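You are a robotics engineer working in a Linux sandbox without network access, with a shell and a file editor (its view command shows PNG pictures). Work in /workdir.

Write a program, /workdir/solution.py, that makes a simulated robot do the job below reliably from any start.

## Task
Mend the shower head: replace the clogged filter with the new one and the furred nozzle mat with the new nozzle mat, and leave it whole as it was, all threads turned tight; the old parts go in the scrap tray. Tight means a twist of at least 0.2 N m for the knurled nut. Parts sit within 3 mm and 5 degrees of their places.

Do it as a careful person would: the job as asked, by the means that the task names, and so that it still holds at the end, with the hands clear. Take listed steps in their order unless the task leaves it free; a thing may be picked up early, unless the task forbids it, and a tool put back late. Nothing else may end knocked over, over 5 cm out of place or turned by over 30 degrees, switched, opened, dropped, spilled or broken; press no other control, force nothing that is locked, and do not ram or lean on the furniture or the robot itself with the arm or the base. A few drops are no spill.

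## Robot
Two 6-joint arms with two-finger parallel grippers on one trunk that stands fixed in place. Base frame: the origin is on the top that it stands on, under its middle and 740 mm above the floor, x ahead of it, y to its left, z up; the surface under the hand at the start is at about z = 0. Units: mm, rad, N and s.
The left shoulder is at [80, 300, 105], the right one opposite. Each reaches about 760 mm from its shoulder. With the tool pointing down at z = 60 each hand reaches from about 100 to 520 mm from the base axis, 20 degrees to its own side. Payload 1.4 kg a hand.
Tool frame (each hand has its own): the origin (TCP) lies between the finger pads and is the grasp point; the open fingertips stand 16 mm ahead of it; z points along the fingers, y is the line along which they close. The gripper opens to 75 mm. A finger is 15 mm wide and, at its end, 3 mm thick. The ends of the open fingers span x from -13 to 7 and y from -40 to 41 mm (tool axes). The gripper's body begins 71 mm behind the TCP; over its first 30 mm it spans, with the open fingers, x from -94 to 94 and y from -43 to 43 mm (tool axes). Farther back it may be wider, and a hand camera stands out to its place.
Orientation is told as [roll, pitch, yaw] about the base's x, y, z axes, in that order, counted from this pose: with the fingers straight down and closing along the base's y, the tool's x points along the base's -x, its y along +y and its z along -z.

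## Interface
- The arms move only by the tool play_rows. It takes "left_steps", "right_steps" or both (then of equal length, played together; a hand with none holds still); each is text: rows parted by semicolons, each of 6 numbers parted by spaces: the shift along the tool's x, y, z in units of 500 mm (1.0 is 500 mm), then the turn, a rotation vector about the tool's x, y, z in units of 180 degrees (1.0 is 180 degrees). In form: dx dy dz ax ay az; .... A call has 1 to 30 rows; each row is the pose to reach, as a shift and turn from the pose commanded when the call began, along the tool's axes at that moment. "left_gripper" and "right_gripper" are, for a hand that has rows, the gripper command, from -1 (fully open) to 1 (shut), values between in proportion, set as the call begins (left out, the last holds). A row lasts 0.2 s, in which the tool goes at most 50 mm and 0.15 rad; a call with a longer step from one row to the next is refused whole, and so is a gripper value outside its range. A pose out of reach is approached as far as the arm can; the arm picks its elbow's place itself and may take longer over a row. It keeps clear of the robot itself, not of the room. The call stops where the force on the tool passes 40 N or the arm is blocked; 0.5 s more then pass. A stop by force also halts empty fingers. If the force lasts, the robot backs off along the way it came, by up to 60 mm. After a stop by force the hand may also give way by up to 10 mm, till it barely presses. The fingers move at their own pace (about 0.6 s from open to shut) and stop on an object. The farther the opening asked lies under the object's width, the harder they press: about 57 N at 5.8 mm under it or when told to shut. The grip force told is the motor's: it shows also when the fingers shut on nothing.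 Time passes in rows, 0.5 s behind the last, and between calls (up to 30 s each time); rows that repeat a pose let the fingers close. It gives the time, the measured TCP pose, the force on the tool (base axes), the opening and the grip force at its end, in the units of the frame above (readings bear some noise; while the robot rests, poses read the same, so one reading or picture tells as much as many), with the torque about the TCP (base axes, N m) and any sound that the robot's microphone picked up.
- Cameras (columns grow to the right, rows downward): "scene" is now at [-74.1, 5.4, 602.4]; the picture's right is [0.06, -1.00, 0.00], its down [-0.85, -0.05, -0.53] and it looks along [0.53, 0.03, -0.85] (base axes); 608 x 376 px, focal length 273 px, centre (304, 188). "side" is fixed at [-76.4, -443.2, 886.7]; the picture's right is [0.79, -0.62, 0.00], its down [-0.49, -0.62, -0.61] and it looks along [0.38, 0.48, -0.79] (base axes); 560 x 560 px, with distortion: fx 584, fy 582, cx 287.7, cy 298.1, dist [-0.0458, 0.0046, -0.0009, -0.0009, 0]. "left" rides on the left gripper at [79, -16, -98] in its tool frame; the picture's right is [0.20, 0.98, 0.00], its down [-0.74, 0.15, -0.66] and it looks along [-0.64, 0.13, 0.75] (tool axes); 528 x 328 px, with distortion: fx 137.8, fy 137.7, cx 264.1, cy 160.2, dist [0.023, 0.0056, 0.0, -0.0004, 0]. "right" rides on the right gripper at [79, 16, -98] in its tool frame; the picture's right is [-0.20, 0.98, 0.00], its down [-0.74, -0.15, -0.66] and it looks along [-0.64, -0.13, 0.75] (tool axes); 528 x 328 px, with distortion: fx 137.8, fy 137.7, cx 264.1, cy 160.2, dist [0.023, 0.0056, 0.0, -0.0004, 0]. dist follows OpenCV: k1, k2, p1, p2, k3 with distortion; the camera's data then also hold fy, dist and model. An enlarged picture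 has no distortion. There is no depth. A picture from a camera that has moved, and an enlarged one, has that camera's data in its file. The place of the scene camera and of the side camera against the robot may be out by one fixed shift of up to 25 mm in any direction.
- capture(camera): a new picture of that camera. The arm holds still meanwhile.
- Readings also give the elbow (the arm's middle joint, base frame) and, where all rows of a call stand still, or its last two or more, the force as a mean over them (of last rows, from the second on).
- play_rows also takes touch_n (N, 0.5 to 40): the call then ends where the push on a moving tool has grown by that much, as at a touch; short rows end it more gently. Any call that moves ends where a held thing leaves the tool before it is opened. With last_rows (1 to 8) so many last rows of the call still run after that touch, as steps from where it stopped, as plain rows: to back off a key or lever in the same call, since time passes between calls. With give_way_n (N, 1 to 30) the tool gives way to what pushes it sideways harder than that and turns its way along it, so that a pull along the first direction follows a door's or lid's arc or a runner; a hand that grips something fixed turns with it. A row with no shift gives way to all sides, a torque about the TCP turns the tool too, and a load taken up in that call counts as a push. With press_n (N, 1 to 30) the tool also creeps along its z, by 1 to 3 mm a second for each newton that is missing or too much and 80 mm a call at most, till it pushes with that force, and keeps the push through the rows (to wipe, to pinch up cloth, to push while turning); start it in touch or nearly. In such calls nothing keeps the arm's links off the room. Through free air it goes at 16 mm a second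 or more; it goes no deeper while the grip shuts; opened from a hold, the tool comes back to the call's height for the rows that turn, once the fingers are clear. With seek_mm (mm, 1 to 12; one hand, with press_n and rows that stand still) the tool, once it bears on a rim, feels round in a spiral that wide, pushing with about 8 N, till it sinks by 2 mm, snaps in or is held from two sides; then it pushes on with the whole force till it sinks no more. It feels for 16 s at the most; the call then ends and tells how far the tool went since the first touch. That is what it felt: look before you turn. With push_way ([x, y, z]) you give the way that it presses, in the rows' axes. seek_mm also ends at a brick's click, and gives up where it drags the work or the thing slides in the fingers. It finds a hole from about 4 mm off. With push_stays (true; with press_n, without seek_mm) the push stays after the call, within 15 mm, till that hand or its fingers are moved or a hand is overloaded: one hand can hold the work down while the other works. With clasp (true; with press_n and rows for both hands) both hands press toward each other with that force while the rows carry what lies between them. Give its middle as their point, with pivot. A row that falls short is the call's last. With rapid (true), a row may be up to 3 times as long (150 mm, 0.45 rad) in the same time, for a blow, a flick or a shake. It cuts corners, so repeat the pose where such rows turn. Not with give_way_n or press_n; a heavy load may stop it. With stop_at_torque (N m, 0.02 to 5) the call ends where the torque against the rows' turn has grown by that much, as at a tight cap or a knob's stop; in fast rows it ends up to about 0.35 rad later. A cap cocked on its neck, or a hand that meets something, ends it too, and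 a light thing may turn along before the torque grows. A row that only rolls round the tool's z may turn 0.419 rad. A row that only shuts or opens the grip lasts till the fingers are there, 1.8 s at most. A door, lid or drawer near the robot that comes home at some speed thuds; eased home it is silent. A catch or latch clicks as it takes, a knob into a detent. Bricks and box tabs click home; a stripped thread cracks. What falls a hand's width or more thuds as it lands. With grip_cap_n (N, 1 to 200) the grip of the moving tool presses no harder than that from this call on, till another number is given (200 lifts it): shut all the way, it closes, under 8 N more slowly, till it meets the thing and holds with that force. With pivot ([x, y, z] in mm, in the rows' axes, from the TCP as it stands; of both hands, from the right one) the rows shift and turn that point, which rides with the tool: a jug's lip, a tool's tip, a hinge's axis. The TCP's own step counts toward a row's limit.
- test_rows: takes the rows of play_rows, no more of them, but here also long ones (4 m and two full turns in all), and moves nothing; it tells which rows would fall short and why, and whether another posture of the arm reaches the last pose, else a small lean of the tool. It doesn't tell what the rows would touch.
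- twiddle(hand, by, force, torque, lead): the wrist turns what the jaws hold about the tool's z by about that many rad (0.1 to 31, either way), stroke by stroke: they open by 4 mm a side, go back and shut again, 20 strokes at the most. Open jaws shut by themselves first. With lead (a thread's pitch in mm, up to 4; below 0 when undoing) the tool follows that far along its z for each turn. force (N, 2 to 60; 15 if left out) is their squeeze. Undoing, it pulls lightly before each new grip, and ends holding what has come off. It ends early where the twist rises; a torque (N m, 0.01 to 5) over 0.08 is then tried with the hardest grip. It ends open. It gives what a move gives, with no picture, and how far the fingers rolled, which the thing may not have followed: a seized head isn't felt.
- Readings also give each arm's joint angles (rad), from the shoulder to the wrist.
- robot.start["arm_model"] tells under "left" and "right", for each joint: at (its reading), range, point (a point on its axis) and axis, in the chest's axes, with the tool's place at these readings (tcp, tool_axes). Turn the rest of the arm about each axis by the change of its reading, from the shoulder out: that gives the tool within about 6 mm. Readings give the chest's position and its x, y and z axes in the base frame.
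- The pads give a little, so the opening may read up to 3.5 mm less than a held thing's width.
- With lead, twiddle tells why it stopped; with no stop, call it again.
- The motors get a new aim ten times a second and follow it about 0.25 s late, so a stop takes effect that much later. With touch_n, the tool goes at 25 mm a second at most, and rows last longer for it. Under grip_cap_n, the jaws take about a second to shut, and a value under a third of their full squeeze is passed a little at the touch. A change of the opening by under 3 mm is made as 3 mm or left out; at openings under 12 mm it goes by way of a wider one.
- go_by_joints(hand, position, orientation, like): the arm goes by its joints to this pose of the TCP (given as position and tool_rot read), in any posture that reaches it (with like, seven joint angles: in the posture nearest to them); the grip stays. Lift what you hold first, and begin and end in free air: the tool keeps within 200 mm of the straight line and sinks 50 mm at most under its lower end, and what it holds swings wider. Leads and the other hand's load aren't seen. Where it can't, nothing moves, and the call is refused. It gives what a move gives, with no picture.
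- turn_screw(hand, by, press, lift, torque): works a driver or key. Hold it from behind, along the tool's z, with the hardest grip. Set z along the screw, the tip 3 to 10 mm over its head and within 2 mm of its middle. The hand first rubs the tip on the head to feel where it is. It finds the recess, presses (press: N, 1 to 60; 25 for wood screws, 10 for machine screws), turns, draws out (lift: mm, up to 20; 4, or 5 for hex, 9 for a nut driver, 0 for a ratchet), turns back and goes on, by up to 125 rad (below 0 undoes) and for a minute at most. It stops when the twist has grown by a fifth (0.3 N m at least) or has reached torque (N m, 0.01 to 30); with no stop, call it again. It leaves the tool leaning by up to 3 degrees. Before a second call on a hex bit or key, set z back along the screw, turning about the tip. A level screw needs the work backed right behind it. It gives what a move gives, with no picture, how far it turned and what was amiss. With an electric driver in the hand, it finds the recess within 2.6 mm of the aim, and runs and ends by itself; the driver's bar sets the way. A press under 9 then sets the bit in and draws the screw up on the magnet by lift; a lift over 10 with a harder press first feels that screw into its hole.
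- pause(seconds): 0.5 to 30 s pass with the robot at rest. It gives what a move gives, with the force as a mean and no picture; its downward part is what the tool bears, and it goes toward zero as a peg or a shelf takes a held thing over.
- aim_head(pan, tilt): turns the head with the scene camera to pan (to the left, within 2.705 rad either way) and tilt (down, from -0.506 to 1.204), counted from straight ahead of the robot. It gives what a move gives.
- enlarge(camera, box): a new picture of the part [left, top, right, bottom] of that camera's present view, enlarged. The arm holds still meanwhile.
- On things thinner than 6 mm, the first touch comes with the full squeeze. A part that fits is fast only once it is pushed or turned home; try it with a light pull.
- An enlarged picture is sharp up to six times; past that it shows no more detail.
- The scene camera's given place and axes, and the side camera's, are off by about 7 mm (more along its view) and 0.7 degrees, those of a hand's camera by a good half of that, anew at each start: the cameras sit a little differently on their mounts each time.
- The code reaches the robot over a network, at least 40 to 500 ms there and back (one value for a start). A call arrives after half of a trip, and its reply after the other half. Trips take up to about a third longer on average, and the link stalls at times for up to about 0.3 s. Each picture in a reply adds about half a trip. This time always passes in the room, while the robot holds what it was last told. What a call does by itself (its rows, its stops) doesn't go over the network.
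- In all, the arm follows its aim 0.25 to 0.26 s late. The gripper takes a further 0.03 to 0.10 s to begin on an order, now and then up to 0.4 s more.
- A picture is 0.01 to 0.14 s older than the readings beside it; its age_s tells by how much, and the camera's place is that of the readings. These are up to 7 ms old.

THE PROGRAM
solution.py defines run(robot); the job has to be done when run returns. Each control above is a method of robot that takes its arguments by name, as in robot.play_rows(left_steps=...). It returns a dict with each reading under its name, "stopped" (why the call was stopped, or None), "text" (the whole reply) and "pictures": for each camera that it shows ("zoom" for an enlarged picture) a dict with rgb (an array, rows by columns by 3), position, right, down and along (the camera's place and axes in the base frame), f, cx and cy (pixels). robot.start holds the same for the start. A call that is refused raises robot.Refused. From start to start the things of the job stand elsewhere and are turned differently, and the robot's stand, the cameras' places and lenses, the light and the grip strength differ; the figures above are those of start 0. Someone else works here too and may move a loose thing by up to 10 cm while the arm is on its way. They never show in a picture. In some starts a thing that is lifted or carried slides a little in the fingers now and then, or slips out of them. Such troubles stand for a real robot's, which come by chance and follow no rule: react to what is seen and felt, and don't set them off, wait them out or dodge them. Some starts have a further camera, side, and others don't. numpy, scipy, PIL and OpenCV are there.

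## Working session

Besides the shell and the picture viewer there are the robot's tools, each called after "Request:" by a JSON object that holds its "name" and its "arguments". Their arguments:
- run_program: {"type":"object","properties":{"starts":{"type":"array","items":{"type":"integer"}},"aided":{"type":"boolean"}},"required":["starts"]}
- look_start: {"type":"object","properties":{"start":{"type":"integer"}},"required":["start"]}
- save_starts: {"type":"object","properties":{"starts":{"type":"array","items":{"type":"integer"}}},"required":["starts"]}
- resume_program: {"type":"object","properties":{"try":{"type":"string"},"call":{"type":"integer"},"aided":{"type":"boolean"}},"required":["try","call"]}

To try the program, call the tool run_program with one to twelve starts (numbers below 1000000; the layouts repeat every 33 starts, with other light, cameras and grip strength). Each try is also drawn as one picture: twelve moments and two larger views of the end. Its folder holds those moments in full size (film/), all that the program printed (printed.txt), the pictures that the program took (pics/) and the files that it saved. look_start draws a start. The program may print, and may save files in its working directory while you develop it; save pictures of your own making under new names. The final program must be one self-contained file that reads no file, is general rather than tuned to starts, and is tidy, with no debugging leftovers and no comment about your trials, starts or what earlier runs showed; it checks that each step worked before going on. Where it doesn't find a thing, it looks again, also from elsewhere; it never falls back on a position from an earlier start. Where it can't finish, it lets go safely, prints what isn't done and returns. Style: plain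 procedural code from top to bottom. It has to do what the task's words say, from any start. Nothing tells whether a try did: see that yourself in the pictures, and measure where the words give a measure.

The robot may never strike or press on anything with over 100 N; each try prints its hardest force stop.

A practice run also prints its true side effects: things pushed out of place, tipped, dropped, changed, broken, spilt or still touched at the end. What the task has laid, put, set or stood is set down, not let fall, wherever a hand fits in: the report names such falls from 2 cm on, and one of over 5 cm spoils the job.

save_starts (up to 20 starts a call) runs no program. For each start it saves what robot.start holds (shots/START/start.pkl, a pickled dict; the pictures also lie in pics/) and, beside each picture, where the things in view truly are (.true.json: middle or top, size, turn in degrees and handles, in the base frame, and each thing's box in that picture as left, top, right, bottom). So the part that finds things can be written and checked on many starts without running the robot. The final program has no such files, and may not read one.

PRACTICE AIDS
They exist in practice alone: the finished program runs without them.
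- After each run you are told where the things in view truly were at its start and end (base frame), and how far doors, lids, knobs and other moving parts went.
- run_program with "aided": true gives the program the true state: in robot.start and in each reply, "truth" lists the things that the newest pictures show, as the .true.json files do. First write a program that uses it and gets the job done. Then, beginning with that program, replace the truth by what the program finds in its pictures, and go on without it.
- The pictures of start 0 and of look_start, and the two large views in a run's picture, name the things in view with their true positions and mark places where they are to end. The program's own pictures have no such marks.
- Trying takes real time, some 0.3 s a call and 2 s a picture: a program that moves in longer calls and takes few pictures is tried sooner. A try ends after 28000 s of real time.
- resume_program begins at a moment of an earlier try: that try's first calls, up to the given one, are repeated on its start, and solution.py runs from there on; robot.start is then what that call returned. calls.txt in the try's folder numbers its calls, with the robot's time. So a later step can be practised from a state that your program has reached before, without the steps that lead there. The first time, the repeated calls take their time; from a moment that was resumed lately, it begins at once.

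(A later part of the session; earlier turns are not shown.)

```bash
cd /workdir/dev && wc -l p1_motion.py p2_vision.py p3_job.py && cat p1_motion.py
```

```text
  284 p1_motion.py
  303 p2_vision.py
  889 p3_job.py
 1476 total
"""Mend the shower head: swap its filter and nozzle mat, refit the frame, tighten the nut.

Lengths are in mm and angles in rad. The place of a part is the middle of its underside.
"""
import re

import cv2
import numpy as np
from scipy.optimize import least_squares
from scipy.signal import fftconvolve

UP = np.array([0.0, 0.0, 1.0])
FINGERTIPS = np.array([0.5, 0.0, 16.0])
SHAKE = 0.012 * np.array([1, 1, 0, 1, 2, 2, 2])
REACH = 470.0
CARRY_HEIGHT = 45.0
WORK_TWIST = 1.2
LEANS = (0.0, 0.2, -0.2, 0.4, -0.4)
MOST_LEAN = 0.62
STROKE = 1.5
# Points on one side of the hand: tool x, distance out from the finger's pad, height over the fingertips.
FINGER_OUTLINE = ((6, 3, 0), (-5, 3, 0), (8, 7, 20), (-24, 6, 20), (8, 12, 41), (-18, 12, 41), (-45, 8, 41),
                  (9, 20, 62), (-25, 18, 62), (-60, 14, 62), (10, 25, 76), (-35, 24, 76), (-75, 20, 76))
BODY_OUTLINE = ((-94, 43, 87), (-94, 0, 87), (-50, 43, 87), (94, 28, 95), (65, 28, 95), (94, 0, 95))

STUD_TOP, STUD_SHOULDER = 107.5, 97.0
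PITCH = 1.25
TIGHT = 0.3
TRAY_HALF = np.array([100.0, 80.0])
TRAY_FLOOR, TRAY_RIM = 4.0, 25.0
ASKEW = [(tilt * np.cos(way), tilt * np.sin(way), 0) for tilt in np.arange(0.2, 1.1, 0.2) for way in np.arange(0, 6.2, 0.2 / tilt)]
NOZZLE_RINGS = ((26, 12), (35, 18), (44, 24))
# Clear edges of each thing: radius, and height over its underside.
CIRCLES = {
    "head": ((60, 6.5), (50, 6.5)),
    "frame": ((60, 6.5), (50, 6.5), (17.5, 16), (4.6, 16)),
    "mat": ((57, 3), (11.9, 15), (4.4, 15)),
    "filter": ((22, 10), (19, 10), (5.4, 10)),
    "bowl": ((58, 10), (54, 10)),
    "nut": ((13.6, 13.5),),
    "bore": ((4.2, 0),),
}
SEAT = {"bowl": 68.0, "filter": 68.0, "mat": 78.0, "frame": 81.0, "head": 81.0, "nut": 97.0}
SEAT_PLAY = {"filter": 5.0, "mat": 4.0, "frame": 2.2}
GRIP_WIDTH = {"filter": 43.0, "mat": 23.0, "frame": 35.0, "nut": 26.5}
GRIP_HEIGHT = {"filter": 2.0, "mat": 5.5, "frame": 8.5, "nut": 2.5}
HOLE_HEIGHT = {"filter": 0.0, "mat": 0.0, "frame": 12.0, "nut": 0.0}
# Bounds on each thing's warmth of colour, counted from the table's.
WARMTH = {"head": (-0.55, -0.1), "new mat": (-0.8, -0.48), "old mat": (-0.48, -0.1), "new filter": (-1.2, -0.45),
          "old filter": (-0.35, 0.4), "frame": (-1.2, 0.4)}


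class Trouble(Exception):
    """A step that could not be brought to its end."""


# ---------------------------------------------------------------- arm geometry

def turn(vector):
    return cv2.Rodrigues(np.array(vector, float))[0]


def turn_between(start, end):
    """Rotation vector, in base axes, that takes one orientation to another."""
    m = end @ start.T
    sine = np.array([m[2, 1] - m[1, 2], m[0, 2] - m[2, 0], m[1, 0] - m[0, 1]]) / 2
    size = np.linalg.norm(sine) + 1e-12
    return sine / size * np.arctan2(size, (np.trace(m) - 1) / 2)


def pointing_down(yaw):
    return turn(yaw * UP) @ np.diag([-1.0, 1.0, -1.0])


def lean_of(axis, tool_axes):
    """The turn from the tool's z toward the downward axis of a held part, as far as the hand may lean."""
    down = -axis @ tool_axes
    way = np.arctan2(down[1], down[0])
    return turn(ring(min(np.arctan2(np.hypot(*down[:2]), down[2]), MOST_LEAN), 0, way + np.pi / 2))


def wrapped(angle, period=2 * np.pi):
    return (angle + period / 2) % period - period / 2


def polar(arm, place):
    """Distance and bearing of a place from the arm's first joint."""
    d = np.asarray(place)[..., :2] - arm["foot"]
    return np.hypot(d[..., 0], d[..., 1]), np.arctan2(d[..., 1], d[..., 0])


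def chain(arm, joints):
    """Tool place, tool axes, joint axes and joint points for these joint angles."""
    model = arm["model"]
    rotation, shift, axes, points = np.eye(3), arm["chest"], [], []
    for axis, point, angle in zip(model["axis"], model["point"], joints - model["at"]):
        axes.append(rotation @ axis)
        points.append(rotation @ point + shift)
        step = turn(axis * angle)
        shift = shift + rotation @ (point - step @ point)
        rotation = rotation @ step
    return rotation @ model["tcp"] + shift, rotation @ model["tool_axes"].T, np.array(axes), np.array(points)


def solve(arm, place, axes, tip, joints, low=-np.inf, high=np.inf):
    """Joint angles that put a tool point at a place; at a joint's limit the tool leans."""
    for _ in range(60):
        tcp, now, joint_axes, points = chain(arm, joints)
        at = tcp + now @ tip
        error = np.r_[place - at, 15 * turn_between(now, axes)]
        jacobian = np.r_[np.cross(joint_axes, at - points).T, 15 * joint_axes.T]
        for _ in range(2):
            step = np.linalg.solve(jacobian.T @ jacobian + np.eye(7), jacobian.T @ error)
            jacobian[:, (joints >= high) & (step > 0) | (joints <= low) & (step < 0)] = 0
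        largest = np.abs(step).max()
        joints = np.clip(joints + step / max(1, largest / 0.3), low, high)
        if largest < 2e-5:
            break
    return joints


def posture(arm, place, twist, near=None):
    """Joint readings at which the fingertips, or the held part, stand level at a place.

    The twist is the hand's yaw counted from the arm's own bearing."""
    bearing = polar(arm, place)[1]
    if near is None:
        near = arm["model"]["at"] * [0, 1, 1, 1, 1, 1, 0] + [bearing, 0, 0, 0, 0, 0, -twist]
    low, high = arm["model"]["range"].T + [np.maximum(arm["slack"], 0), np.minimum(arm["slack"], 0)]
    margin = 0.03 * (high > low)
    axes = pointing_down(bearing + twist) @ arm["lean"].T
    return solve(arm, place, axes, arm["tip"], near + arm["slack"], low + margin, high - margin) - arm["slack"]


def read_pose(arm):
    roll, pitch, yaw = reading(arm, "tool_rot")
    axes = turn([0, 0, yaw]) @ turn([0, pitch, 0]) @ turn([roll, 0, 0]) @ pointing_down(0)
    return reading(arm, "position"), axes


def read_joints(arm):
    return solve(arm, *read_pose(arm), np.zeros(3), reading(arm, "joint angles"))


def hand_pose(arm):
    """Tool place and axes, with the known error of the joint readings taken out."""
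    return chain(arm, read_joints(arm) + arm["slack"])[:2]


def tip_place(arm):
    tcp, axes = hand_pose(arm)
    return tcp + axes @ arm["tip"]


def hand_yaw(arm):
    axes = hand_pose(arm)[1]
    return np.arctan2(-axes[0, 1], axes[1, 1])


def hand_twist(arm):
    return wrapped(hand_yaw(arm) - polar(arm, tip_place(arm))[1])


# ---------------------------------------------------------------- moving

def make_arm(robot, hand):
    model = {key: np.array(value, float) for key, value in robot.start["arm_model"][hand].items()}
    left, _, right = np.linalg.svd(model["tool_axes"])
    model["tool_axes"] = left @ right
    arm = dict(robot=robot, hand=hand, model=model, reply=robot.start, foot=model["point"][0, :2],
               chest=np.array(robot.start["chest position"]), slack=np.zeros(7), lens=np.zeros(3),
               side=np.sign(model["point"][0, 1]), tip=FINGERTIPS, lean=np.eye(3), spin=0.0,
               held=None, stand=None, parked=False)
    arm["aim"], arm["joints"] = read_pose(arm), read_joints(arm)
    tcp, axes = arm["aim"]
    arm["camera"] = moved(prepared(robot.start["pictures"][hand]), axes.T, -tcp @ axes)
    return arm


def reading(arm, name):
    return np.array(arm["reply"][arm["hand"] + "_" + name], float)


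def rows_text(arm, poses):
    start, axes = arm["aim"]
    rows = [np.r_[(p - start) @ axes / 500, turn_between(axes, r) @ axes / np.pi] for p, r in poses]
    return ";".join(" ".join("%.7f" % v for v in row) for row in rows)


def in_reach(arm, postures):
    """Whether the arm can run through these postures without meeting the robot."""
    poses = [chain(arm, postures[int(k)])[:2] for k in np.linspace(0, len(postures) - 1, 30).round()]
    return "fall short" not in arm["robot"].test_rows(**{arm["hand"] + "_steps": rows_text(arm, poses)})["text"]


def play(arm, postures, opening=None, **limits):
    """Run the arm through these postures, a row each, or more where the step is long."""
    poses, arm["parked"] = [arm["aim"]], False
    for joints in postures:
        (start, start_axes), (end, end_axes) = poses[-1], chain(arm, joints)[:2]
        swing = turn_between(start_axes, end_axes)
        count = int(max(np.linalg.norm(end - start) / 40, np.linalg.norm(swing) / 0.145)) + 1
        poses += [(start + (end - start) * k / count, turn(swing * k / count) @ start_axes)
                  for k in range(1, count + 1)]
    for first in range(1, len(poses), 30):
        batch = poses[first:first + 30]
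        order = {arm["hand"] + "_steps": rows_text(arm, batch), **limits}
        if opening is not None:
            order[arm["hand"] + "_gripper"] = 1 - opening / 37.5
        reply = arm["reply"] = arm["robot"].play_rows(**order)
        arm["aim"], arm["joints"] = batch[-1], postures[-1]
        short = re.search(r"out of reach.*?row (\d+)", reply["text"])
        if reply["stopped"] or short:
            arm["aim"], arm["joints"] = read_pose(arm) if reply["stopped"] else batch[int(short[1]) - 1], read_joints(arm)
            raise Trouble("the %s arm came to a halt: %s" % (arm["hand"], reply["stopped"] or "out of reach"))


def set_fingers(arm, opening):
    play(arm, [arm["joints"]] * 2, opening)


def along(arm, places, twists):
    """Postures for a run of places and twists."""
    postures = [arm["joints"]]
    for place, twist in zip(places, np.broadcast_to(twists, len(places))):
        postures.append(posture(arm, place, twist, postures[-1]))
    return postures[1:]


def shaken(joints, rows=8):
    """A dying shake about a posture: it leaves no joint stuck short of its aim."""
    return [joints + SHAKE * (-1) ** k * (1 - k / rows) for k in range(rows + 1)]


def glide(arm, place, twist, pace=20.0):
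    """Go straight to a place, so many mm a row."""
    start, start_twist = tip_place(arm), hand_twist(arm)
    count = int(max(np.linalg.norm(place - start) / pace, abs(twist - start_twist) / 0.13)) + 2
    play(arm, along(arm, np.linspace(start, place, count)[1:], np.linspace(start_twist, twist, count)[1:]))


def settle(arm, place, twist, within=0.6):
    """Come to rest at a place near by. A lasting miss is put down to the aim and taken out of it."""
    joints, before = posture(arm, place, twist, arm["joints"]), np.inf
    for _ in range(4):
        play(arm, [joints] + shaken(joints))
        miss = place - tip_place(arm)
        (aim, aim_axes), (tcp, axes) = arm["aim"], read_pose(arm)
        if np.linalg.norm(miss * [1, 1, 0.3]) < within:
            return
        if np.linalg.norm(miss) > max(4.5, 0.7 * before):
            raise Trouble("something is in the %s hand's way" % arm["hand"])
        before = np.linalg.norm(miss)
        share = 0.8 if before > 2.5 else 0.4
        arm["aim"] = aim + share * (tcp - aim), turn(share * turn_between(aim_axes, axes)) @ aim_axes


def sink(arm, aim, twist, lowest):
    """Lower the hand till something bears it or it is at the lowest height; gives its height."""
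    height = tip_place(arm)[2]
    while height > lowest and aim[2] > lowest - 12:
        play(arm, along(arm, aim - np.outer([1, 2, 3], UP), twist))
        aim, before, height = aim - 3 * UP, height, tip_place(arm)[2]
        if before - height < 1 and height - aim[2] > 4.5 or height - aim[2] > 10:
            play(arm, along(arm, [np.r_[aim[:2], height - 1]], twist))
            break
    return height


def rub(arm, aim, twist):
    """Rub to and fro through a place, in one direction after another."""
    rows = np.arange(25)
    play(arm, along(arm, aim + ring(6 * np.sin(rows * np.pi / 2), 0, rows // 4 * 2.0), twist))


def work_down(arm, aim, twist, lowest):
    """Lower the held part to below a height, rubbing it past each edge that it catches on; gives its height."""
    heights = [np.inf, np.inf]
    while True:
        heights.append(sink(arm, aim, twist, lowest - 7))
        if heights[-1] < lowest or heights[-3] - heights[-1] < 1.2:
            return heights[-1]
        rub(arm, np.r_[aim[:2], heights[-1] - 3], twist)
        aim = np.r_[aim[:2], tip_place(arm)[2] - 1]
```

```bash
cd /workdir/dev && cat p2_vision.py
```

```text
# ---------------------------------------------------------------- pictures

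def project(picture, points):
    """Pixel column and row of points, in a picture without distortion."""
    d = np.asarray(points, float) - picture["position"]
    depth = np.maximum(d @ picture["along"], 1.0)
    return np.stack([picture["cx"] - 0.5 + picture["f"] * (d @ picture["right"]) / depth,
                     picture["cy"] - 0.5 + picture["f"] * (d @ picture["down"]) / depth], -1)


def sight_lines(picture, pixels):
    x, y = np.moveaxis((pixels + 0.5 - [picture["cx"], picture["cy"]]) / picture["f"], -1, 0)
    return picture["along"] + x[..., None] * picture["right"] + y[..., None] * picture["down"]


def sample(image, pixels):
    pixels = np.clip(pixels, -9, 9999).astype(np.float32)
    return cv2.remap(image, pixels[..., 0], pixels[..., 1], cv2.INTER_LINEAR, borderValue=(np.nan,) * 3)


def prepared(picture):
    """The picture with its tones: shade, warmth and greenness, the last two free of shadows."""
    picture = {key: np.array(picture[key]) for key in ("rgb", "position", "right", "down", "along", "f", "cx", "cy")}
    red, green, blue = np.moveaxis(np.log(cv2.GaussianBlur(picture["rgb"].astype(np.float32), (0, 0), 0.7) + 15), -1, 0)
    picture["tones"] = np.dstack([(red + green + blue) / 6, red - blue, 2 * green - red - blue])
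    return picture


def moved(picture, rotation, shift):
    """The picture with its camera turned and shifted."""
    turned = {key: rotation @ picture[key] for key in ("right", "down", "along")}
    return {**picture, **turned, "position": rotation @ picture["position"] + shift}


def hand_picture(arm, place=None, radius=0.0):
    """What the hand's camera sees within a radius of a place, or all that it sees."""
    (tcp, axes), (read_tcp, read_axes) = hand_pose(arm), read_pose(arm)
    size = np.array(arm["camera"]["rgb"].shape[1::-1])
    low, high = np.zeros(2), size
    if place is not None:
        pixels = project(arm["camera"], (place + ring(radius, 8, np.arange(0, 6.3, 0.2)) - tcp) @ axes - arm["lens"])
        low = np.clip(pixels.min(0), 0, size - 60)
        high = np.clip(pixels.max(0), low + 60, size)
    reply = arm["robot"].enlarge(camera=arm["hand"], box=[int(v) for v in (*low, *high)])
    rotation = axes @ read_axes.T
    return moved(prepared(reply["pictures"]["zoom"]), rotation, tcp + axes @ arm["lens"] - rotation @ read_tcp)


def colours(picture, points):
    """Tones at these points, counted from the tone of the table's wood in that picture."""
    tones = picture["tones"].reshape(-1, 3)
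    wooden = tones[(tones[:, 1] > 0.3) & (tones[:, 2] > -0.25)]
    return sample(picture["tones"], project(picture, points)) - np.median(wooden if len(wooden) else tones, 0)


def is_wood(colour):
    return (colour[..., 1] > -0.25) & (colour[..., 2] > -0.3)


def is_red(colour):
    return (colour[..., 1] > -0.25) & (colour[..., 2] < -0.45)


def grid(middle, half, step):
    ticks = np.arange(-int(half / step), int(half / step) + 1) * step
    x, y = np.meshgrid(ticks, ticks)
    return np.dstack([x, y, 0 * x]) + middle


def ring(radius, height, angles):
    return np.stack(np.broadcast_arrays(radius * np.cos(angles), radius * np.sin(angles), height), -1)


# ---------------------------------------------------------------- round parts

def roundness(picture, part, middle, half, step):
    """For each place of a level grid, how well the edges there follow the part's circles."""
    total, weights = 0.0, 0.0
    for radius, height in CIRCLES[part]:
        if radius < 3 * step:
            continue
        kernel = grid(0, radius + 2 * step, step) @ [1, 1j, 0]
        band = np.maximum(0, 1 - np.abs(np.abs(kernel) - radius) / step)
        wide = (int(half / step) + len(band) // 2 + 0.5) * step
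        flat = cv2.GaussianBlur(sample(picture["tones"], project(picture, grid(middle + height * UP, wide, step))), (0, 0), 1)
        slope = np.nan_to_num(np.gradient(flat, axis=1) + 1j * np.gradient(flat, axis=0))
        edges = (slope ** 2).sum(-1) / ((np.abs(slope) ** 2).sum(-1) + 0.03 ** 2)
        match = fftconvolve(edges, band * np.exp(-2j * np.angle(kernel)) / band.sum(), "valid").real
        total, weights = total + match * radius ** 0.5, weights + radius ** 0.5
    return total / weights


def peaks(score, count, apart):
    tops = np.argwhere(score >= cv2.dilate(score, np.ones((apart, apart))))
    return sorted(map(tuple, tops), key=lambda at: -score[at])[:count]


def edge_lines(picture, radius, height, place, axes, width):
    """Sight lines through the clearest edge within a width of a circle, all the way round."""
    offsets = np.linspace(-width, width, 41)
    angles = np.linspace(0, 2 * np.pi, int(20 * radius ** 0.5), endpoint=False)
    pixels = project(picture, place + ring(radius + offsets, height, angles[:, None]) @ axes.T)
    across = pixels[:, -1:] - pixels[:, :1]
    across /= np.linalg.norm(across, axis=-1, keepdims=True) + 1e-9
    jump = sample(picture["tones"], pixels + across) - sample(picture["tones"], pixels - across)
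    jump = np.nan_to_num(np.linalg.norm(jump, axis=-1))
    crest = (jump[:, 1:-1] >= jump[:, :-2]) & (jump[:, 1:-1] >= jump[:, 2:]) & (jump[:, 1:-1] > 0.05)
    best = (crest * (jump * np.exp(-(offsets / width) ** 2))[:, 1:-1]).argmax(1) + 1
    return sight_lines(picture, pixels[np.arange(len(angles)), best][crest.any(1)]), len(angles)


def fit_circles(picture, part, place, axes, widths):
    """Fit the part's circles to the picture: its place, its axes and the share of edge found."""
    circles = CIRCLES[part]
    pose = np.r_[place, 0, 0]

    def misses(pose):
        now = turn([*pose[3:], 0]) @ axes
        eye, result = (picture["position"] - pose[:3]) @ now, []
        for (radius, height), (lines, _) in zip(circles, found):
            lines = lines @ now
            points = eye + lines * (height - eye[2]) / lines[:, 2:]
            result.append(np.hypot(points[:, 0], points[:, 1]) - radius)
        return np.concatenate(result)

    def cost(pose):
        miss = misses(pose) / (width / 5)
        return np.r_[np.sign(miss) * np.sqrt(np.log1p(miss ** 2)), pose[3:] / 0.04]

    for width in widths:
        found = [edge_lines(picture, *circle, pose[:3], turn([*pose[3:], 0]) @ axes, width) for circle in circles]
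        pose = least_squares(cost, pose, x_scale=[1, 1, 1, 0.02, 0.02], max_nfev=15).x
    share = (np.abs(misses(pose)) < widths[-1] / 3).sum() / sum(count for _, count in found)
    return dict(kind=part, place=pose[:3], axes=turn([*pose[3:], 0]) @ axes, share=share, picture=picture)


def fit_part(picture, part, guess, half, depth, tilts=((0, 0, 0),)):
    """The best fit of the part within half across and depth up or down of a guess, near one of these tilts."""
    starts, step, radius = [], 1.0 if len(tilts) == 1 else 1.5, CIRCLES[part][0][0]
    for tilt in tilts:
        axes = turn(tilt)
        middle = guess + 0.8 * radius * np.hypot(*axes[:2, 2]) * UP
        righted = moved(picture, axes.T, -middle @ axes)
        for rise in np.arange(-depth, depth + 1, 4.0 * step):
            score = roundness(righted, part, rise * UP, half, step)
            starts += [(score[at], middle + axes @ grid(rise * UP, half, step)[at], axes) for at in peaks(score, 3, 5)]
    starts.sort(key=lambda start: -start[0])
    fits = []
    for _, place, axes in starts[:min(4 + len(tilts), 40)]:
        fits.append(fit_circles(picture, part, place, axes, (3 * step, 2.5 * step, 2, 1.5, 1, 1)))
        if np.linalg.norm(fits[-1]["place"] - place) > min(20, 0.6 * radius):
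            fits[-1]["share"] = 0.0
    return max(fits, key=lambda fit: fit["share"])


def round_shades(fit, radii, height, angles):
    points = fit["place"] + ring(np.array(radii)[:, None], height, angles) @ fit["axes"].T
    return sample(fit["picture"]["tones"], project(fit["picture"], points))


def mat_yaw(fit):
    """Direction of a straight row of nozzles, which comes again every sixth of a turn."""
    angles = np.radians(np.arange(0, 360, 0.5))
    score = np.zeros(len(angles))
    for radius, count in NOZZLE_RINGS:
        shade = round_shades(fit, radius + np.arange(-2, 2.1, 0.5), 5.0, angles)[..., 0].mean(0)
        beside = round_shades(fit, [radius - 4.5, radius + 4.5], 5.0, angles)[..., 0].mean(0)
        wave = np.clip(np.nan_to_num(shade - beside), -0.15, 0.15) @ np.exp(-1j * count * angles)
        score += (wave * np.exp(1j * count * angles)).real
    return angles[score.argmin()]


def frame_yaw(fit):
    """Direction of one of the frame's three spokes."""
    angles, radii = np.radians(np.arange(0, 360, 0.5)), np.arange(26, 48, 0.5)
    tones = round_shades(fit, radii, 6.0, angles)
    across = (np.roll(tones, -1, 1) - np.roll(tones, 1, 1)) / (2 * angles[1] * radii[:, None, None])
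    across, outward = (across ** 2).sum(-1), (np.gradient(tones, 0.5, axis=0) ** 2).sum(-1)
    edges = np.nan_to_num((across - outward) / (across + outward + 0.06 ** 2))
    score = sum(np.roll(row, side * round(2.0 / radius / angles[1])) for row, radius in zip(edges, radii) for side in (-1, 1))
    score = sum(np.roll(score, k) for k in range(-2, 3))
    return angles[score.reshape(3, -1).sum(0).argmax()]


# ---------------------------------------------------------------- a nut that has tumbled

def glint(picture, middle, half, step):
    """For each place of a level grid, how much it looks like a lone small piece of bright metal."""
    colour = colours(picture, grid(middle + 18 * UP, half + 30, step))
    metal = (colour[..., 0] > -0.2) & (colour[..., 1] > -1.0) & (colour[..., 1] < -0.25)
    distance = np.abs(grid(0, 30, step) @ [1, 1j, 0])
    inner, outer = distance < 10, (distance > 21) & (distance < 30)
    return (fftconvolve(metal, inner / inner.sum(), "valid")
            - fftconvolve(~(is_wood(colour) | is_red(colour)), 1.5 * outer / outer.sum(), "valid"))


def fit_lying_nut(picture, guess, half):
    """A nut on its side: the place on the table under it, and the way of its ribs toward the camera."""
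    guess = guess * [1, 1, 0]
    score = glint(picture, guess, half, 1.0)
    points = grid(guess, half, 1.0)
    place = points.reshape(-1, 3)[score.argmax()]
    place = points[(score > score.max() - 0.15) & (np.linalg.norm(points - place, axis=-1) < 12)].mean(0)
    shade = sample(picture["tones"], project(picture, grid(place + 20 * UP, 9, 0.25)))[..., 0]
    fine = np.nan_to_num(shade - cv2.GaussianBlur(shade, (0, 0), 2))
    slope, box = np.gradient(fine, axis=1) + 1j * np.gradient(fine, axis=0), np.ones((5, 5)) / 25
    ribs = fftconvolve(slope ** 2, box, "same") / (fftconvolve(np.abs(slope) ** 2, box, "same") + 0.004 ** 2)
    way = ring(1, 0, np.angle(-ribs.sum()) / 2)
    way *= np.sign(way @ (picture["position"] - place))
    return dict(kind="lying nut", place=place, axes=np.eye(3), share=score.max(), picture=picture, way=way)


def shows_bore(fit):
    """Whether a nut on its side has its hole toward the camera."""
    axes, face = turn(np.cross(UP, fit["way"]) * np.pi / 2), fit["place"] + 13 * UP + 7 * fit["way"]
    return roundness(moved(fit["picture"], axes.T, -face @ axes), "bore", np.zeros(3), 10, 0.4).max() > 0.5


def is_upturned(fit):
    """Whether a level nut shows its dark, flat face in place of its bright cap."""
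    face = fit["place"] + ring(np.arange(6, 13)[:, None], 13.5, np.arange(0, 6.28, 0.1))
    return (colours(fit["picture"], face)[..., 0] < -0.25).mean() > 0.4


# ---------------------------------------------------------------- the tray

def tray_gap(points, middle, yaw):
    """How far points lie outside the tray's outline; below zero inside it."""
    return (np.abs((points - middle) @ turn(yaw * UP))[..., :2] - TRAY_HALF).max(-1)


def fit_tray(picture, guess, half, rises):
    """The red rectangle near a guess: the middle of its foot and the way of its long side, or None."""
    best, near = None, grid(0, 140, 4.0)
    for rise in rises:
        points = grid(guess + rise * UP, half, 4.0)
        colour = colours(picture, points + (TRAY_RIM - 2) * UP)
        red = is_red(colour)
        if red.sum() < 250:
            continue
        for yaw in np.radians(np.arange(0, 180, 3)):
            gap = tray_gap(near, 0, yaw)
            inside = np.clip(0.5 - gap / 6, 0, 1)
            score = fftconvolve(red, inside, "same") - fftconvolve(is_wood(colour), inside * (gap > -12), "same")
            score /= red.sum()
            if score.max() > (best["score"] if best else 0.6):
                best = dict(score=score.max(), place=points.reshape(-1, 3)[score.argmax()], yaw=yaw)
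    return best


# ---------------------------------------------------------------- the hands' cameras

def fingertip_pixels(grey, behind):
    """The topmost pixel of each dark shape that reaches into the picture from below."""
    darker = grey < 0.88 * behind
    if not darker.any():
        return []
    finger = darker & (grey < (behind + np.median(grey[darker])) / 2)
    finger = cv2.morphologyEx(finger.astype(np.uint8), cv2.MORPH_OPEN, np.ones((3, 3)))
    count, labels, stats, _ = cv2.connectedComponentsWithStats(finger)
    tips = []
    for label in range(1, count):
        top, area = stats[label, [cv2.CC_STAT_TOP, cv2.CC_STAT_AREA]]
        if area > 500:
            tips.append([np.nonzero(labels[top:top + 6] == label)[1].mean(), top - 0.5])
    return tips


def lens_shift(shots):
    """How far a hand camera sits from its given place, from the fingertips in its pictures."""
    greys = [cv2.GaussianBlur(picture["rgb"].mean(2), (0, 0), 1) for picture, _, _ in shots]
    seen = [np.reshape(fingertip_pixels(grey, np.max(greys, 0)) or [-999, -999], (-1, 2)) for grey in greys]

    def misses(shift):
        result = []
        for (picture, (tcp, axes), opening), pixels in zip(shots, seen):
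            for side in (-1, 1):
                offsets = project(picture, tcp + axes @ ([6, side * (opening / 2 + 1.65), 15.5] - shift)) - pixels
                result.append(min(offsets, key=np.linalg.norm))
        return np.ravel(result)

    fits = [least_squares(misses, [x, y, 0.0], loss="cauchy", f_scale=2) for x in (-6, 0, 6) for y in (-5, 0, 5)]
    best = min(fits, key=lambda fit: fit.cost)
    agreeing = (np.linalg.norm(best.fun.reshape(-1, 2), axis=1) < 2.5).sum()
    return best.x if agreeing >= 2 * len(shots) - 1 and np.abs(best.x).max() < 15 else None


def calibrate_camera(arm):
    """Find the camera's true seat; against a dark ground the hand turns and tries again."""
    for twist in (0.0, -0.8, 0.8, -1.6, 1.6):
        glide(arm, tip_place(arm), twist * arm["side"])
        shots = []
        for opening in (26, 45, 75):
            set_fingers(arm, opening)
            picture = arm["robot"].enlarge(camera=arm["hand"], box=[205, 96, 323, 169])["pictures"]["zoom"]
            shots.append((prepared(picture), read_pose(arm), reading(arm, "opening")))
        shift = lens_shift(shots)
        if shift is not None:
            arm["lens"] = shift
            return
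    raise Trouble("the %s camera does not show the fingertips" % arm["hand"])
```

```bash
cd /workdir/dev && sed -n 1,420p p3_job.py
```

```text
# ---------------------------------------------------------------- the table

CELL = 4.0
TABLE = grid(np.array([200.0, 0.0, 0.0]), 800, CELL)


def kind_of(name):
    return name.split()[-1]


def radius_of(name):
    return CIRCLES[kind_of(name)][0][0]


def apart(points, place):
    return np.linalg.norm((np.asarray(points) - place)[..., :2], axis=-1)


def room_in(free):
    return np.minimum(cv2.distanceTransform(free.astype(np.uint8), cv2.DIST_L2, 5), len(free)) * CELL


def on_map(cells, points):
    return sample(cells.astype(np.float32), (points - TABLE[0, 0])[..., :2] / CELL)


def stand_place(job, arm, twist=0.0):
    """The foot of the stud's axis, as this arm reckons it with its hand at this twist."""
    if arm["stand"] is None:
        return job["places"]["head"]
    return arm["stand"]["foot"] + [np.cos(twist), np.sin(twist)] @ arm["stand"]["sway"]


def scene_picture(job, box=None):
    robot = job["robot"]
    reply = robot.enlarge(camera="scene", box=box) if box else robot.capture(camera="scene")
    return moved(prepared(reply["pictures"]["zoom" if box else "scene"]), np.eye(3), job["scene shift"])


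def behind_arms(job, picture):
    """The cells of the table that the arms hide in a scene picture."""
    mask = np.zeros(picture["rgb"].shape[:2], np.float32)
    for arm in job["arms"]:
        tcp, axes, _, points = chain(arm, read_joints(arm))
        knots = [np.r_[arm["foot"], 0], *points, tcp, tcp + axes @ arm["camera"]["position"]]
        for point in np.linspace(knots[:-1], knots[1:], 8).reshape(-1, 3):
            depth = (point - picture["position"]) @ picture["along"]
            if depth > 50:
                cv2.circle(mask, project(picture, point).astype(int).tolist(), int(80 * picture["f"] / depth), 1, -1)
    return ~(sample(mask, project(picture, TABLE)) < 0.5)


def map_table(job):
    """Note where the table is bare and where large unknown things, like the leaflet, stand."""
    picture = scene_picture(job)
    colour, hidden = colours(picture, TABLE), behind_arms(job, picture)
    job["bare"] = is_wood(colour) | job["bare"] & hidden
    unknown = ~(is_wood(colour) | is_red(colour) | hidden)
    for name, place in job["places"].items():
        top = place + (SEAT["head"] if name == "head" else 0) * UP
        sight = top - picture["position"]
        for middle in (place, top - sight * top[2] / sight[2]):
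            unknown &= apart(TABLE, middle) > radius_of(name) + 15
    large = cv2.morphologyEx(unknown.astype(np.uint8), cv2.MORPH_OPEN, np.ones((17, 17))) > 0
    job["tall"] = large | job["tall"] & hidden
    return picture


def skyline(job, arm, without=None):
    """The height of what stands on each cell of the table; the leaflet leans back, so it rises in steps."""
    heights = 90 * np.ceil(np.minimum(room_in(job["tall"]) / 45, 3))
    stand = stand_place(job, arm)
    things = [(place, radius_of(name), 16) for name, place in job["places"].items()
              if name != "head" and apart(place, job["places"].get(without, stand)) > 20]
    things += [(stand, 60, 88 if "frame" in job["stack"] else 80), (stand, 16, 110)]
    things += [(np.r_[other["foot"], 0], 55, 400) for other in job["arms"]]
    for place, radius, top in things:
        heights = np.maximum(heights, top * (apart(TABLE, place) < radius))
    wall = np.abs(tray_gap(TABLE, job["tray"]["place"], job["tray"]["yaw"]) + 2) < 3
    return np.maximum(heights, TRAY_RIM * wall)


def hand_outline(arm, width):
    """Points of the hand as it shuts on this width, and points on its camera's line of sight, in tool axes."""
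    side = np.vstack([np.add(FINGER_OUTLINE, [0, width / 2 + gap, 0]) for gap in (-1, 4, 9)] + [BODY_OUTLINE])
    return (np.r_[side * [1, 1, -1], side * [1, -1, -1]] + FINGERTIPS,
            np.linspace(FINGERTIPS, arm["camera"]["position"], 12)[3:])


def grip_options(arm, place, axis):
    """Twists and leans to choose from; for a part that lies askew, those that lean its way."""
    way, tilt = np.arctan2(axis[1], axis[0]) - polar(arm, place)[1], np.arccos(axis[2])
    if not 0 < tilt < 3:
        leans = (MOST_LEAN, -MOST_LEAN) if tilt else LEANS[:1] if arm["held"] else LEANS
        return [(twist, lean) for lean in leans for twist in np.linspace(-1.9, 1.9, 27)]
    options = [(wrapped(way + flip + swerve), -np.cos(flip) * min(tilt, MOST_LEAN) * share)
               for flip in (0, np.pi) for swerve in (0, -0.04 / tilt, 0.04 / tilt) for share in (1, 0.6, 0.2)]
    return [option for option in options if abs(option[0]) < 1.9]


def rated_grips(job, arm, name, place, axis=UP):
    """The twists and leans for a part at a place, best first, by the room that they leave the hand."""
    kind, heights = kind_of(name), skyline(job, arm, name)
    gaps = {top: room_in(heights < top) - room_in(heights >= top) for top in np.unique(heights)[1:]}
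    outline, sight = hand_outline(arm, GRIP_WIDTH[kind])
    place = place + (0 if arm["held"] else GRIP_HEIGHT[kind]) * UP
    grips, present_twist = [], hand_twist(arm)
    for twist, lean in grip_options(arm, place, axis):
        posed = leaning(arm, lean)
        tcp, axes, joint_axes, joint_points = chain(arm, posture(posed, place, twist) + arm["slack"])
        wrist_motor = joint_points[5] + 68 * arm["side"] * joint_axes[5] + 30 * axes[:, 2] + np.outer([-30, 30], joint_axes[4])
        points = np.r_[tcp + np.r_[sight, outline] @ axes.T, wrist_motor][None]
        room = np.min([np.maximum(on_map(gap, points), 2 * (points[..., 2] - top)) for top, gap in gaps.items()], 0)[0]
        score = min(room[len(sight):].min(), 25) + 0.4 * min(room[:len(sight)].min(), 15)
        score -= 85 * np.arccos(min(1, -axes[2] @ posed["lean"][:, 2]))
        score -= 1.5 * abs(twist - present_twist) + 18 * abs(abs(lean) - min(np.arccos(axis[2]), MOST_LEAN)) ** 0.5
        score -= sum(4 + 25 * np.exp(-6 * (twist - failed) ** 2) for hand, failed in job["failed grips"] if hand == arm["hand"])
        grips.append((score, twist, lean))
    return sorted(grips, reverse=True)


def go_over(job, arm, name, place, axis=UP):
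    """Go over a place with the best grip in which the arm can come down to it; gives the twist."""
    make_way(job, arm)
    height, refused = place[2] + 45, []
    around = place + np.r_[ring(6, 30, np.arange(4) * np.pi / 2), ring(6, -3, np.arange(8) * np.pi / 4)]
    for _, twist, lean in rated_grips(job, arm, name, place, axis):
        if all(abs(twist - other[0]) > 0.2 or lean != other[1] for other in refused):
            postures = route(job, arm, place, twist, height, lean)
            if in_reach(arm, postures[::2] + along({**leaning(arm, lean), "joints": postures[-1]}, around, twist)):
                travel(job, arm, place, twist, height, lean)
                return twist
            refused.append((twist, lean))
    job["failed grips"] += [(arm["hand"], twist) for twist, _ in refused]
    raise Trouble("the %s arm does not reach the place of the %s" % (arm["hand"], name))


def free_spot(job, name, arms):
    """A bare place for a part, in easy reach of these arms and not far to carry."""
    map_table(job)
    heights = skyline(job, arms[0], name)
    room = room_in(job["bare"] & (heights == 0)) - max(radius_of(name), 35)
    cost = apart(TABLE, tip_place(arms[0])) + 15 * np.maximum(0, 35 - room)
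    for clear, wanted in ((~job["tall"], 160), (heights < 200, 135), (heights < 50, 100)):
        cost += 4 * np.maximum(0, wanted - room_in(clear))
    for arm in job["arms"]:
        distance, bearing = polar(arm, TABLE)
        if any(arm is user for user in arms):
            cost += 4 * np.maximum(0, np.abs(distance - 290) - 90)
            cost[~reaches(arm, TABLE, 20) | (np.abs(bearing) > 1.7)] = np.inf
        else:
            cost += np.clip(3 * (REACH + 30 - distance), 0, 150)
    cost[room < 10] = np.inf
    if np.isinf(cost.min()):
        raise Trouble("there is no free place for the " + name)
    return TABLE.reshape(-1, 3)[cost.argmin()]


def safe_height(job, arm, points):
    """The height at which the hand, its load and its wrist pass over everything near these points."""
    stand = stand_place(job, arm)
    over_stand = np.interp(apart(points, stand), [150, 190], [stand[2] + 125 if arm["stand"] else 150, CARRY_HEIGHT])
    over_tall = np.interp(on_map(room_in(~job["tall"]), points[None])[0], [125, 165, 185, 235], [205, 140, 140, 0])
    return np.maximum(over_stand, over_tall)


def leaning(arm, lean):
    """The arm with its hand tipped about the line of its fingers; a load is kept level instead."""
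    return arm if arm["held"] else {**arm, "lean": turn([0, lean, 0])}


def route(job, arm, place, twist, height=0.0, lean=0.0):
    """Postures that rise, cross the table and end over a place, at a safe height or the one given.

    The hand turns and leans only on the stretch that is clear of the arm's foot and of the trunk."""
    start, start_twist = tip_place(arm), hand_twist(arm)
    start_lean = hand_pose(arm)[1].T @ pointing_down(hand_yaw(arm))
    swing = turn_between(start_lean, leaning(arm, lean)["lean"])
    count = int(max(apart(start, place) / 18, np.linalg.norm([*swing, twist - start_twist]) / 0.12, (height - start[2]) / 15)) + 2
    distance, bearing = polar(arm, np.linspace(start, place, count))
    if apart(start, place) > 36 or abs(twist - start_twist) > 0.24:
        distance, bearing = np.maximum(distance, 195), np.maximum(bearing * arm["side"], -1.15) * arm["side"]
    middle = np.r_[arm["foot"], 0] + ring(distance, 0, bearing)
    out = np.linspace(start, middle[0], int(apart(start, middle[0]) / 18) + 1)
    back = np.linspace(place, middle[-1], int(apart(place, middle[-1]) / 18) + 1)[::-1]
    path = np.r_[out, middle, back]
    path[:, 2] = np.maximum(safe_height(job, arm, path), np.linspace(min(start[2], 150), height, len(path)))
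    rise = np.linspace(start, path[0], int(abs(path[0, 2] - start[2]) / 12) + 1, endpoint=False)
    shares = np.r_[np.zeros(len(rise) + len(out)), np.linspace(0, 1, count), np.ones(len(back))]
    postures = [arm["joints"]]
    for point, share in zip(np.r_[rise, path], shares):
        posed = {**arm, "lean": turn(share * swing) @ start_lean}
        postures.append(posture(posed, point, start_twist + share * (twist - start_twist), postures[-1]))
    return postures[1:]


def travel(job, arm, place, twist, height=0.0, lean=0.0):
    play(arm, route(job, arm, place, twist, height, lean))
    arm["lean"] = leaning(arm, lean)["lean"]


def park(job, arm, bearing=0.2):
    if not arm["parked"] or bearing != 0.2:
        travel(job, arm, np.r_[arm["foot"], 0] + ring(195, 0, bearing * arm["side"]), 0.0, 150)
        arm["parked"] = bearing == 0.2


def make_way(job, arm):
    for other in job["arms"]:
        if other is not arm:
            park(job, other)


def reaches(arm, place, spare=0.0):
    """Whether a place is near enough for the arm and not behind the trunk."""
    distance, bearing = polar(arm, place)
    return (distance < REACH - spare) & ((bearing * arm["side"] > -1.35) | (distance < 240))


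def nearest_arm(job, place):
    return min(job["arms"], key=lambda arm: polar(arm, place)[0])


# ---------------------------------------------------------------- searching

def views(job):
    """Pictures of the table, from one standpoint after another."""
    for arm in job["arms"]:
        park(job, arm)
    picture = map_table(job)
    yield picture
    rows, columns = picture["rgb"].shape[:2]
    for left, top in ((0.25, 0.25), (0.05, 0.1), (0.45, 0.1), (0.05, 0.45), (0.45, 0.45)):
        yield scene_picture(job, [int(v) for v in np.array([left, top, left + 0.5, top + 0.5]) * [columns, rows, columns, rows]])
    if "main" in job:
        for twist in (0.0, 1.5, -1.5):
            go_to_stand(job, job["main"], twist, 140)
            yield hand_picture(job["main"])
    for arm in job["arms"]:
        make_way(job, arm)
        for bearing in (0.9, 0.3, -0.3, -0.9):
            park(job, arm, bearing)
            yield hand_picture(arm)
            yield scene_picture(job)
        park(job, arm)
    pan, tilt = job["robot"].start["head pan, tilt"]
    for other_pan in (-0.8, 0.8):
        job["robot"].aim_head(pan=other_pan, tilt=1.0)
        picture = scene_picture(job)
        job["robot"].aim_head(pan=pan, tilt=min(tilt, 1.2))
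        yield picture


def looks_like(name, picture, place):
    """Whether the colours on and around a round thing are those of the part."""
    angles, radius = np.arange(0, 6.28, 0.15), radius_of(name)
    inside = colours(picture, place + ring(radius * np.array([[0.45], [0.6], [0.75]]), CIRCLES[kind_of(name)][0][1], angles))
    around = colours(picture, place + ring(radius + np.array([[15], [25]]), 0, angles))
    coolest, warmest = WARMTH[name]
    fitting = (inside[..., 1] > coolest) & (inside[..., 1] < warmest) & ~is_red(inside)
    return fitting.mean() > 0.5 and (is_wood(around) | is_red(around)).mean() > 0.3


def spot(job, name, picture):
    """Where a picture shows the part, or None."""
    middle = np.array([250.0, 0.0, SEAT["head"] if name == "head" else 0.0])
    score = glint(picture, middle, 650, 2.0) if name == "nut" else roundness(picture, kind_of(name), middle, 650, 2.0)
    points = grid(middle, 650, 2.0)
    taken = [(place, radius_of(other) + 12 * (name == "nut")) for other, place in job["places"].items() if other != name]
    taken += [(place, 20) for place in job["false leads"]] + [(np.zeros(3), 70)]
    for at in peaks(score, 15, 9):
        place = points[at]
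        free = all(apart(place, other) > radius for other, radius in taken)
        alike = score[at] > 0.5 if name == "nut" else score[at] > 0.45 and looks_like(name, picture, place)
        if free and alike and 90 < polar(nearest_arm(job, place), place)[0] < 600:
            return place * [1, 1, 0]
    return None


def find(job, names):
    """Look for these things till all are found."""
    missing = list(names)
    for picture in views(job):
        for name in list(missing):
            found = fit_tray(picture, TABLE[200, 200], 700, [-8]) if name == "tray" else spot(job, name, picture)
            if found is not None:
                (job if name == "tray" else job["places"])[name] = found
                missing.remove(name)
        if not missing:
            return
    job["false leads"] = []
    raise Trouble("found no " + " and no ".join(missing))


# ---------------------------------------------------------------- measuring from close by

def look(arm, kind, guess, half, depth):
    """Fit a part in a new picture of the hand's camera: level if it seems so, else askew."""
    picture = hand_picture(arm, guess, radius_of(kind) + half + 10)
    fit = fit_part(picture, kind, guess, half, depth)
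    if fit["share"] < 0.55 and kind in SEAT_PLAY:
        askew = fit_part(picture, kind, guess, half, 1.5 * depth + 12, ASKEW)
        if askew["share"] > max(0.38, fit["share"] + 0.03):
            return askew
    return fit


def look_at_loose(arm, kind, guess, half):
    """Fit a loose part. The nut is sought in a thin layer only, as hubs look like it from another distance."""
    fit = look(arm, kind, guess, half, 8 if kind == "nut" else 4 * (half // 12))
    if kind == "nut" and fit["share"] < 0.8 and guess[2] < 50:
        lying = fit_lying_nut(fit["picture"], guess, half)
        if lying["share"] > 0.5:
            return lying
    return fit


def look_around(job, arm, kind, place):
    """Fit a loose part near a place, on the table or on top of the shower head."""
    stand = stand_place(job, arm, hand_twist(arm))
    fit = look_at_loose(arm, kind, np.r_[place[:2], 4], 60)
    if apart(place, stand) < 75:
        on_top = look_at_loose(arm, kind, stand + 88 * UP, 60)
        seated = apart(on_top["place"], stand) < 12 and on_top["place"][2] - stand[2] < 90
        if on_top["share"] > fit["share"] and apart(on_top["place"], stand) < 62 and not seated:
            return on_top
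    return fit


def sight_tray(job, arm):
    """Measure the tray anew; tells whether it is where it was thought to be."""
    before = job["tray"]["place"]
    seen = fit_tray(hand_picture(arm), before * [1, 1, 0], 260, np.arange(-16, 17, 4))
    if seen is None:
        find(job, ["tray"])
        return False
    job["tray"] = seen
    return apart(seen["place"], before) < 8


def level_by(arm, fit, trust=1.0):
    """Put the tilt that a level thing seems to have down to the wrist; gives the thing's place anew."""
    joints = read_joints(arm)
    tcp, axes, joint_axes, _ = chain(arm, joints + arm["slack"])
    change = np.zeros(7)
    change[4:6] = np.linalg.solve(joint_axes[4:6, :2].T, np.cross(fit["axes"][:, 2], UP)[:2])
    arm["slack"] = np.clip(arm["slack"] + trust * change, -0.2, 0.2)
    new_tcp, new_axes = hand_pose(arm)
    return new_tcp + new_axes @ ((fit["place"] - tcp) @ axes)


def reset_level(arm):
    """Go back to the wrist's error as found at the stand, which is sure to be level."""
    arm["slack"] = arm["stand"]["slack"] if arm["stand"] else np.zeros(7)


def go_to_stand(job, arm, twist, height=0.0):
    make_way(job, arm)
    reset_level(arm)
    travel(job, arm, stand_place(job, arm, twist), twist, height)


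def look_at_stand(arm, kind, foot, half, depth):
    fit = look(arm, kind, foot + SEAT[kind] * UP, half, depth)
    if fit["share"] < 0.45:
        raise Trouble("the %s is not seen on the stand" % kind)
    return fit


def fit_on_stud(picture, foot, kinds):
    """The best fit of one of these parts, on its seat or caught on the stud's shoulder."""
    levels = [(kind, SEAT[kind]) for kind in kinds]
    levels += [(kind, STUD_SHOULDER - HOLE_HEIGHT[kind]) for kind in kinds if kind in HOLE_HEIGHT]
    fit = max((fit_part(picture, kind, foot + level * UP, 4, 0) for kind, level in levels), key=lambda fit: fit["share"])
    return {**fit, "miss": fit["place"] - foot - SEAT[fit["kind"]] * UP}


def learn_stand(job, arm, twists):
    """Measure the stand with this arm by its uppermost wide part, at each of these twists of the hand."""
    kind = ("bowl", "bowl", "mat", "frame", "head")[len(job["stack"])]
    go_to_stand(job, arm, twists[0])
    foot, feet = level_by(arm, look_at_stand(arm, kind, stand_place(job, arm), 60, 20)) - SEAT[kind] * UP, []
    for twist in twists:
        glide(arm, foot + 122 * UP, twist)
        fit = look_at_stand(arm, kind, foot, 16, 8)
        feet.append((fit["place"] if feet else level_by(arm, fit)) - SEAT[kind] * UP)
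    terms = np.c_[np.full(len(twists), 1000.0), np.cos(twists), np.sin(twists)]
    solution = np.linalg.lstsq(terms, np.array(feet), rcond=None)[0]
    arm["stand"] = dict(slack=arm["slack"], foot=1000 * solution[0], sway=solution[1:], looks=0)


def check_stand(job, arm):
    """Fit the uppermost part under the nut; the rigid parts also refine the stand's place."""
    twist = WORK_TWIST * arm["side"]
    if arm["stand"] is None:
        learn_stand(job, arm, [twist])
    go_to_stand(job, arm, twist)
    stand, foot = arm["stand"], stand_place(job, arm, twist)
    play(arm, shaken(posture(arm, foot + 119 * UP, twist, arm["joints"])), 75)
    picture = hand_picture(arm, foot + SEAT["frame"] * UP, 82)
    fit = fit_on_stud(picture, foot, ["head"] if "nut" in job["stack"] else ["bowl", "mat", "frame"])
    if fit["kind"] != "mat" and fit["share"] > 0.55 and np.linalg.norm(fit["miss"] * [1, 1, 2]) < 4:
        stand["looks"] += 1
        stand["foot"] = stand["foot"] + fit["miss"] / min(stand["looks"], 3)
    if fit["kind"] == "bowl":
        inside = fit_on_stud(picture, foot, ["filter"])
        return inside if inside["share"] > 0.4 else fit
    return fit


def check_grip(arm):
    """Measure how the held part sits in the fingers; a nut that is being righted shows no clear outline."""
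    kind = kind_of(arm["held"])
    if kind == "nut" and arm["lean"][2, 2] < np.cos(0.5):
        return
    tcp, axes = hand_pose(arm)
    fit = look(arm, kind, tip_place(arm), 12, 8)
    if fit["share"] < 0.3:
```

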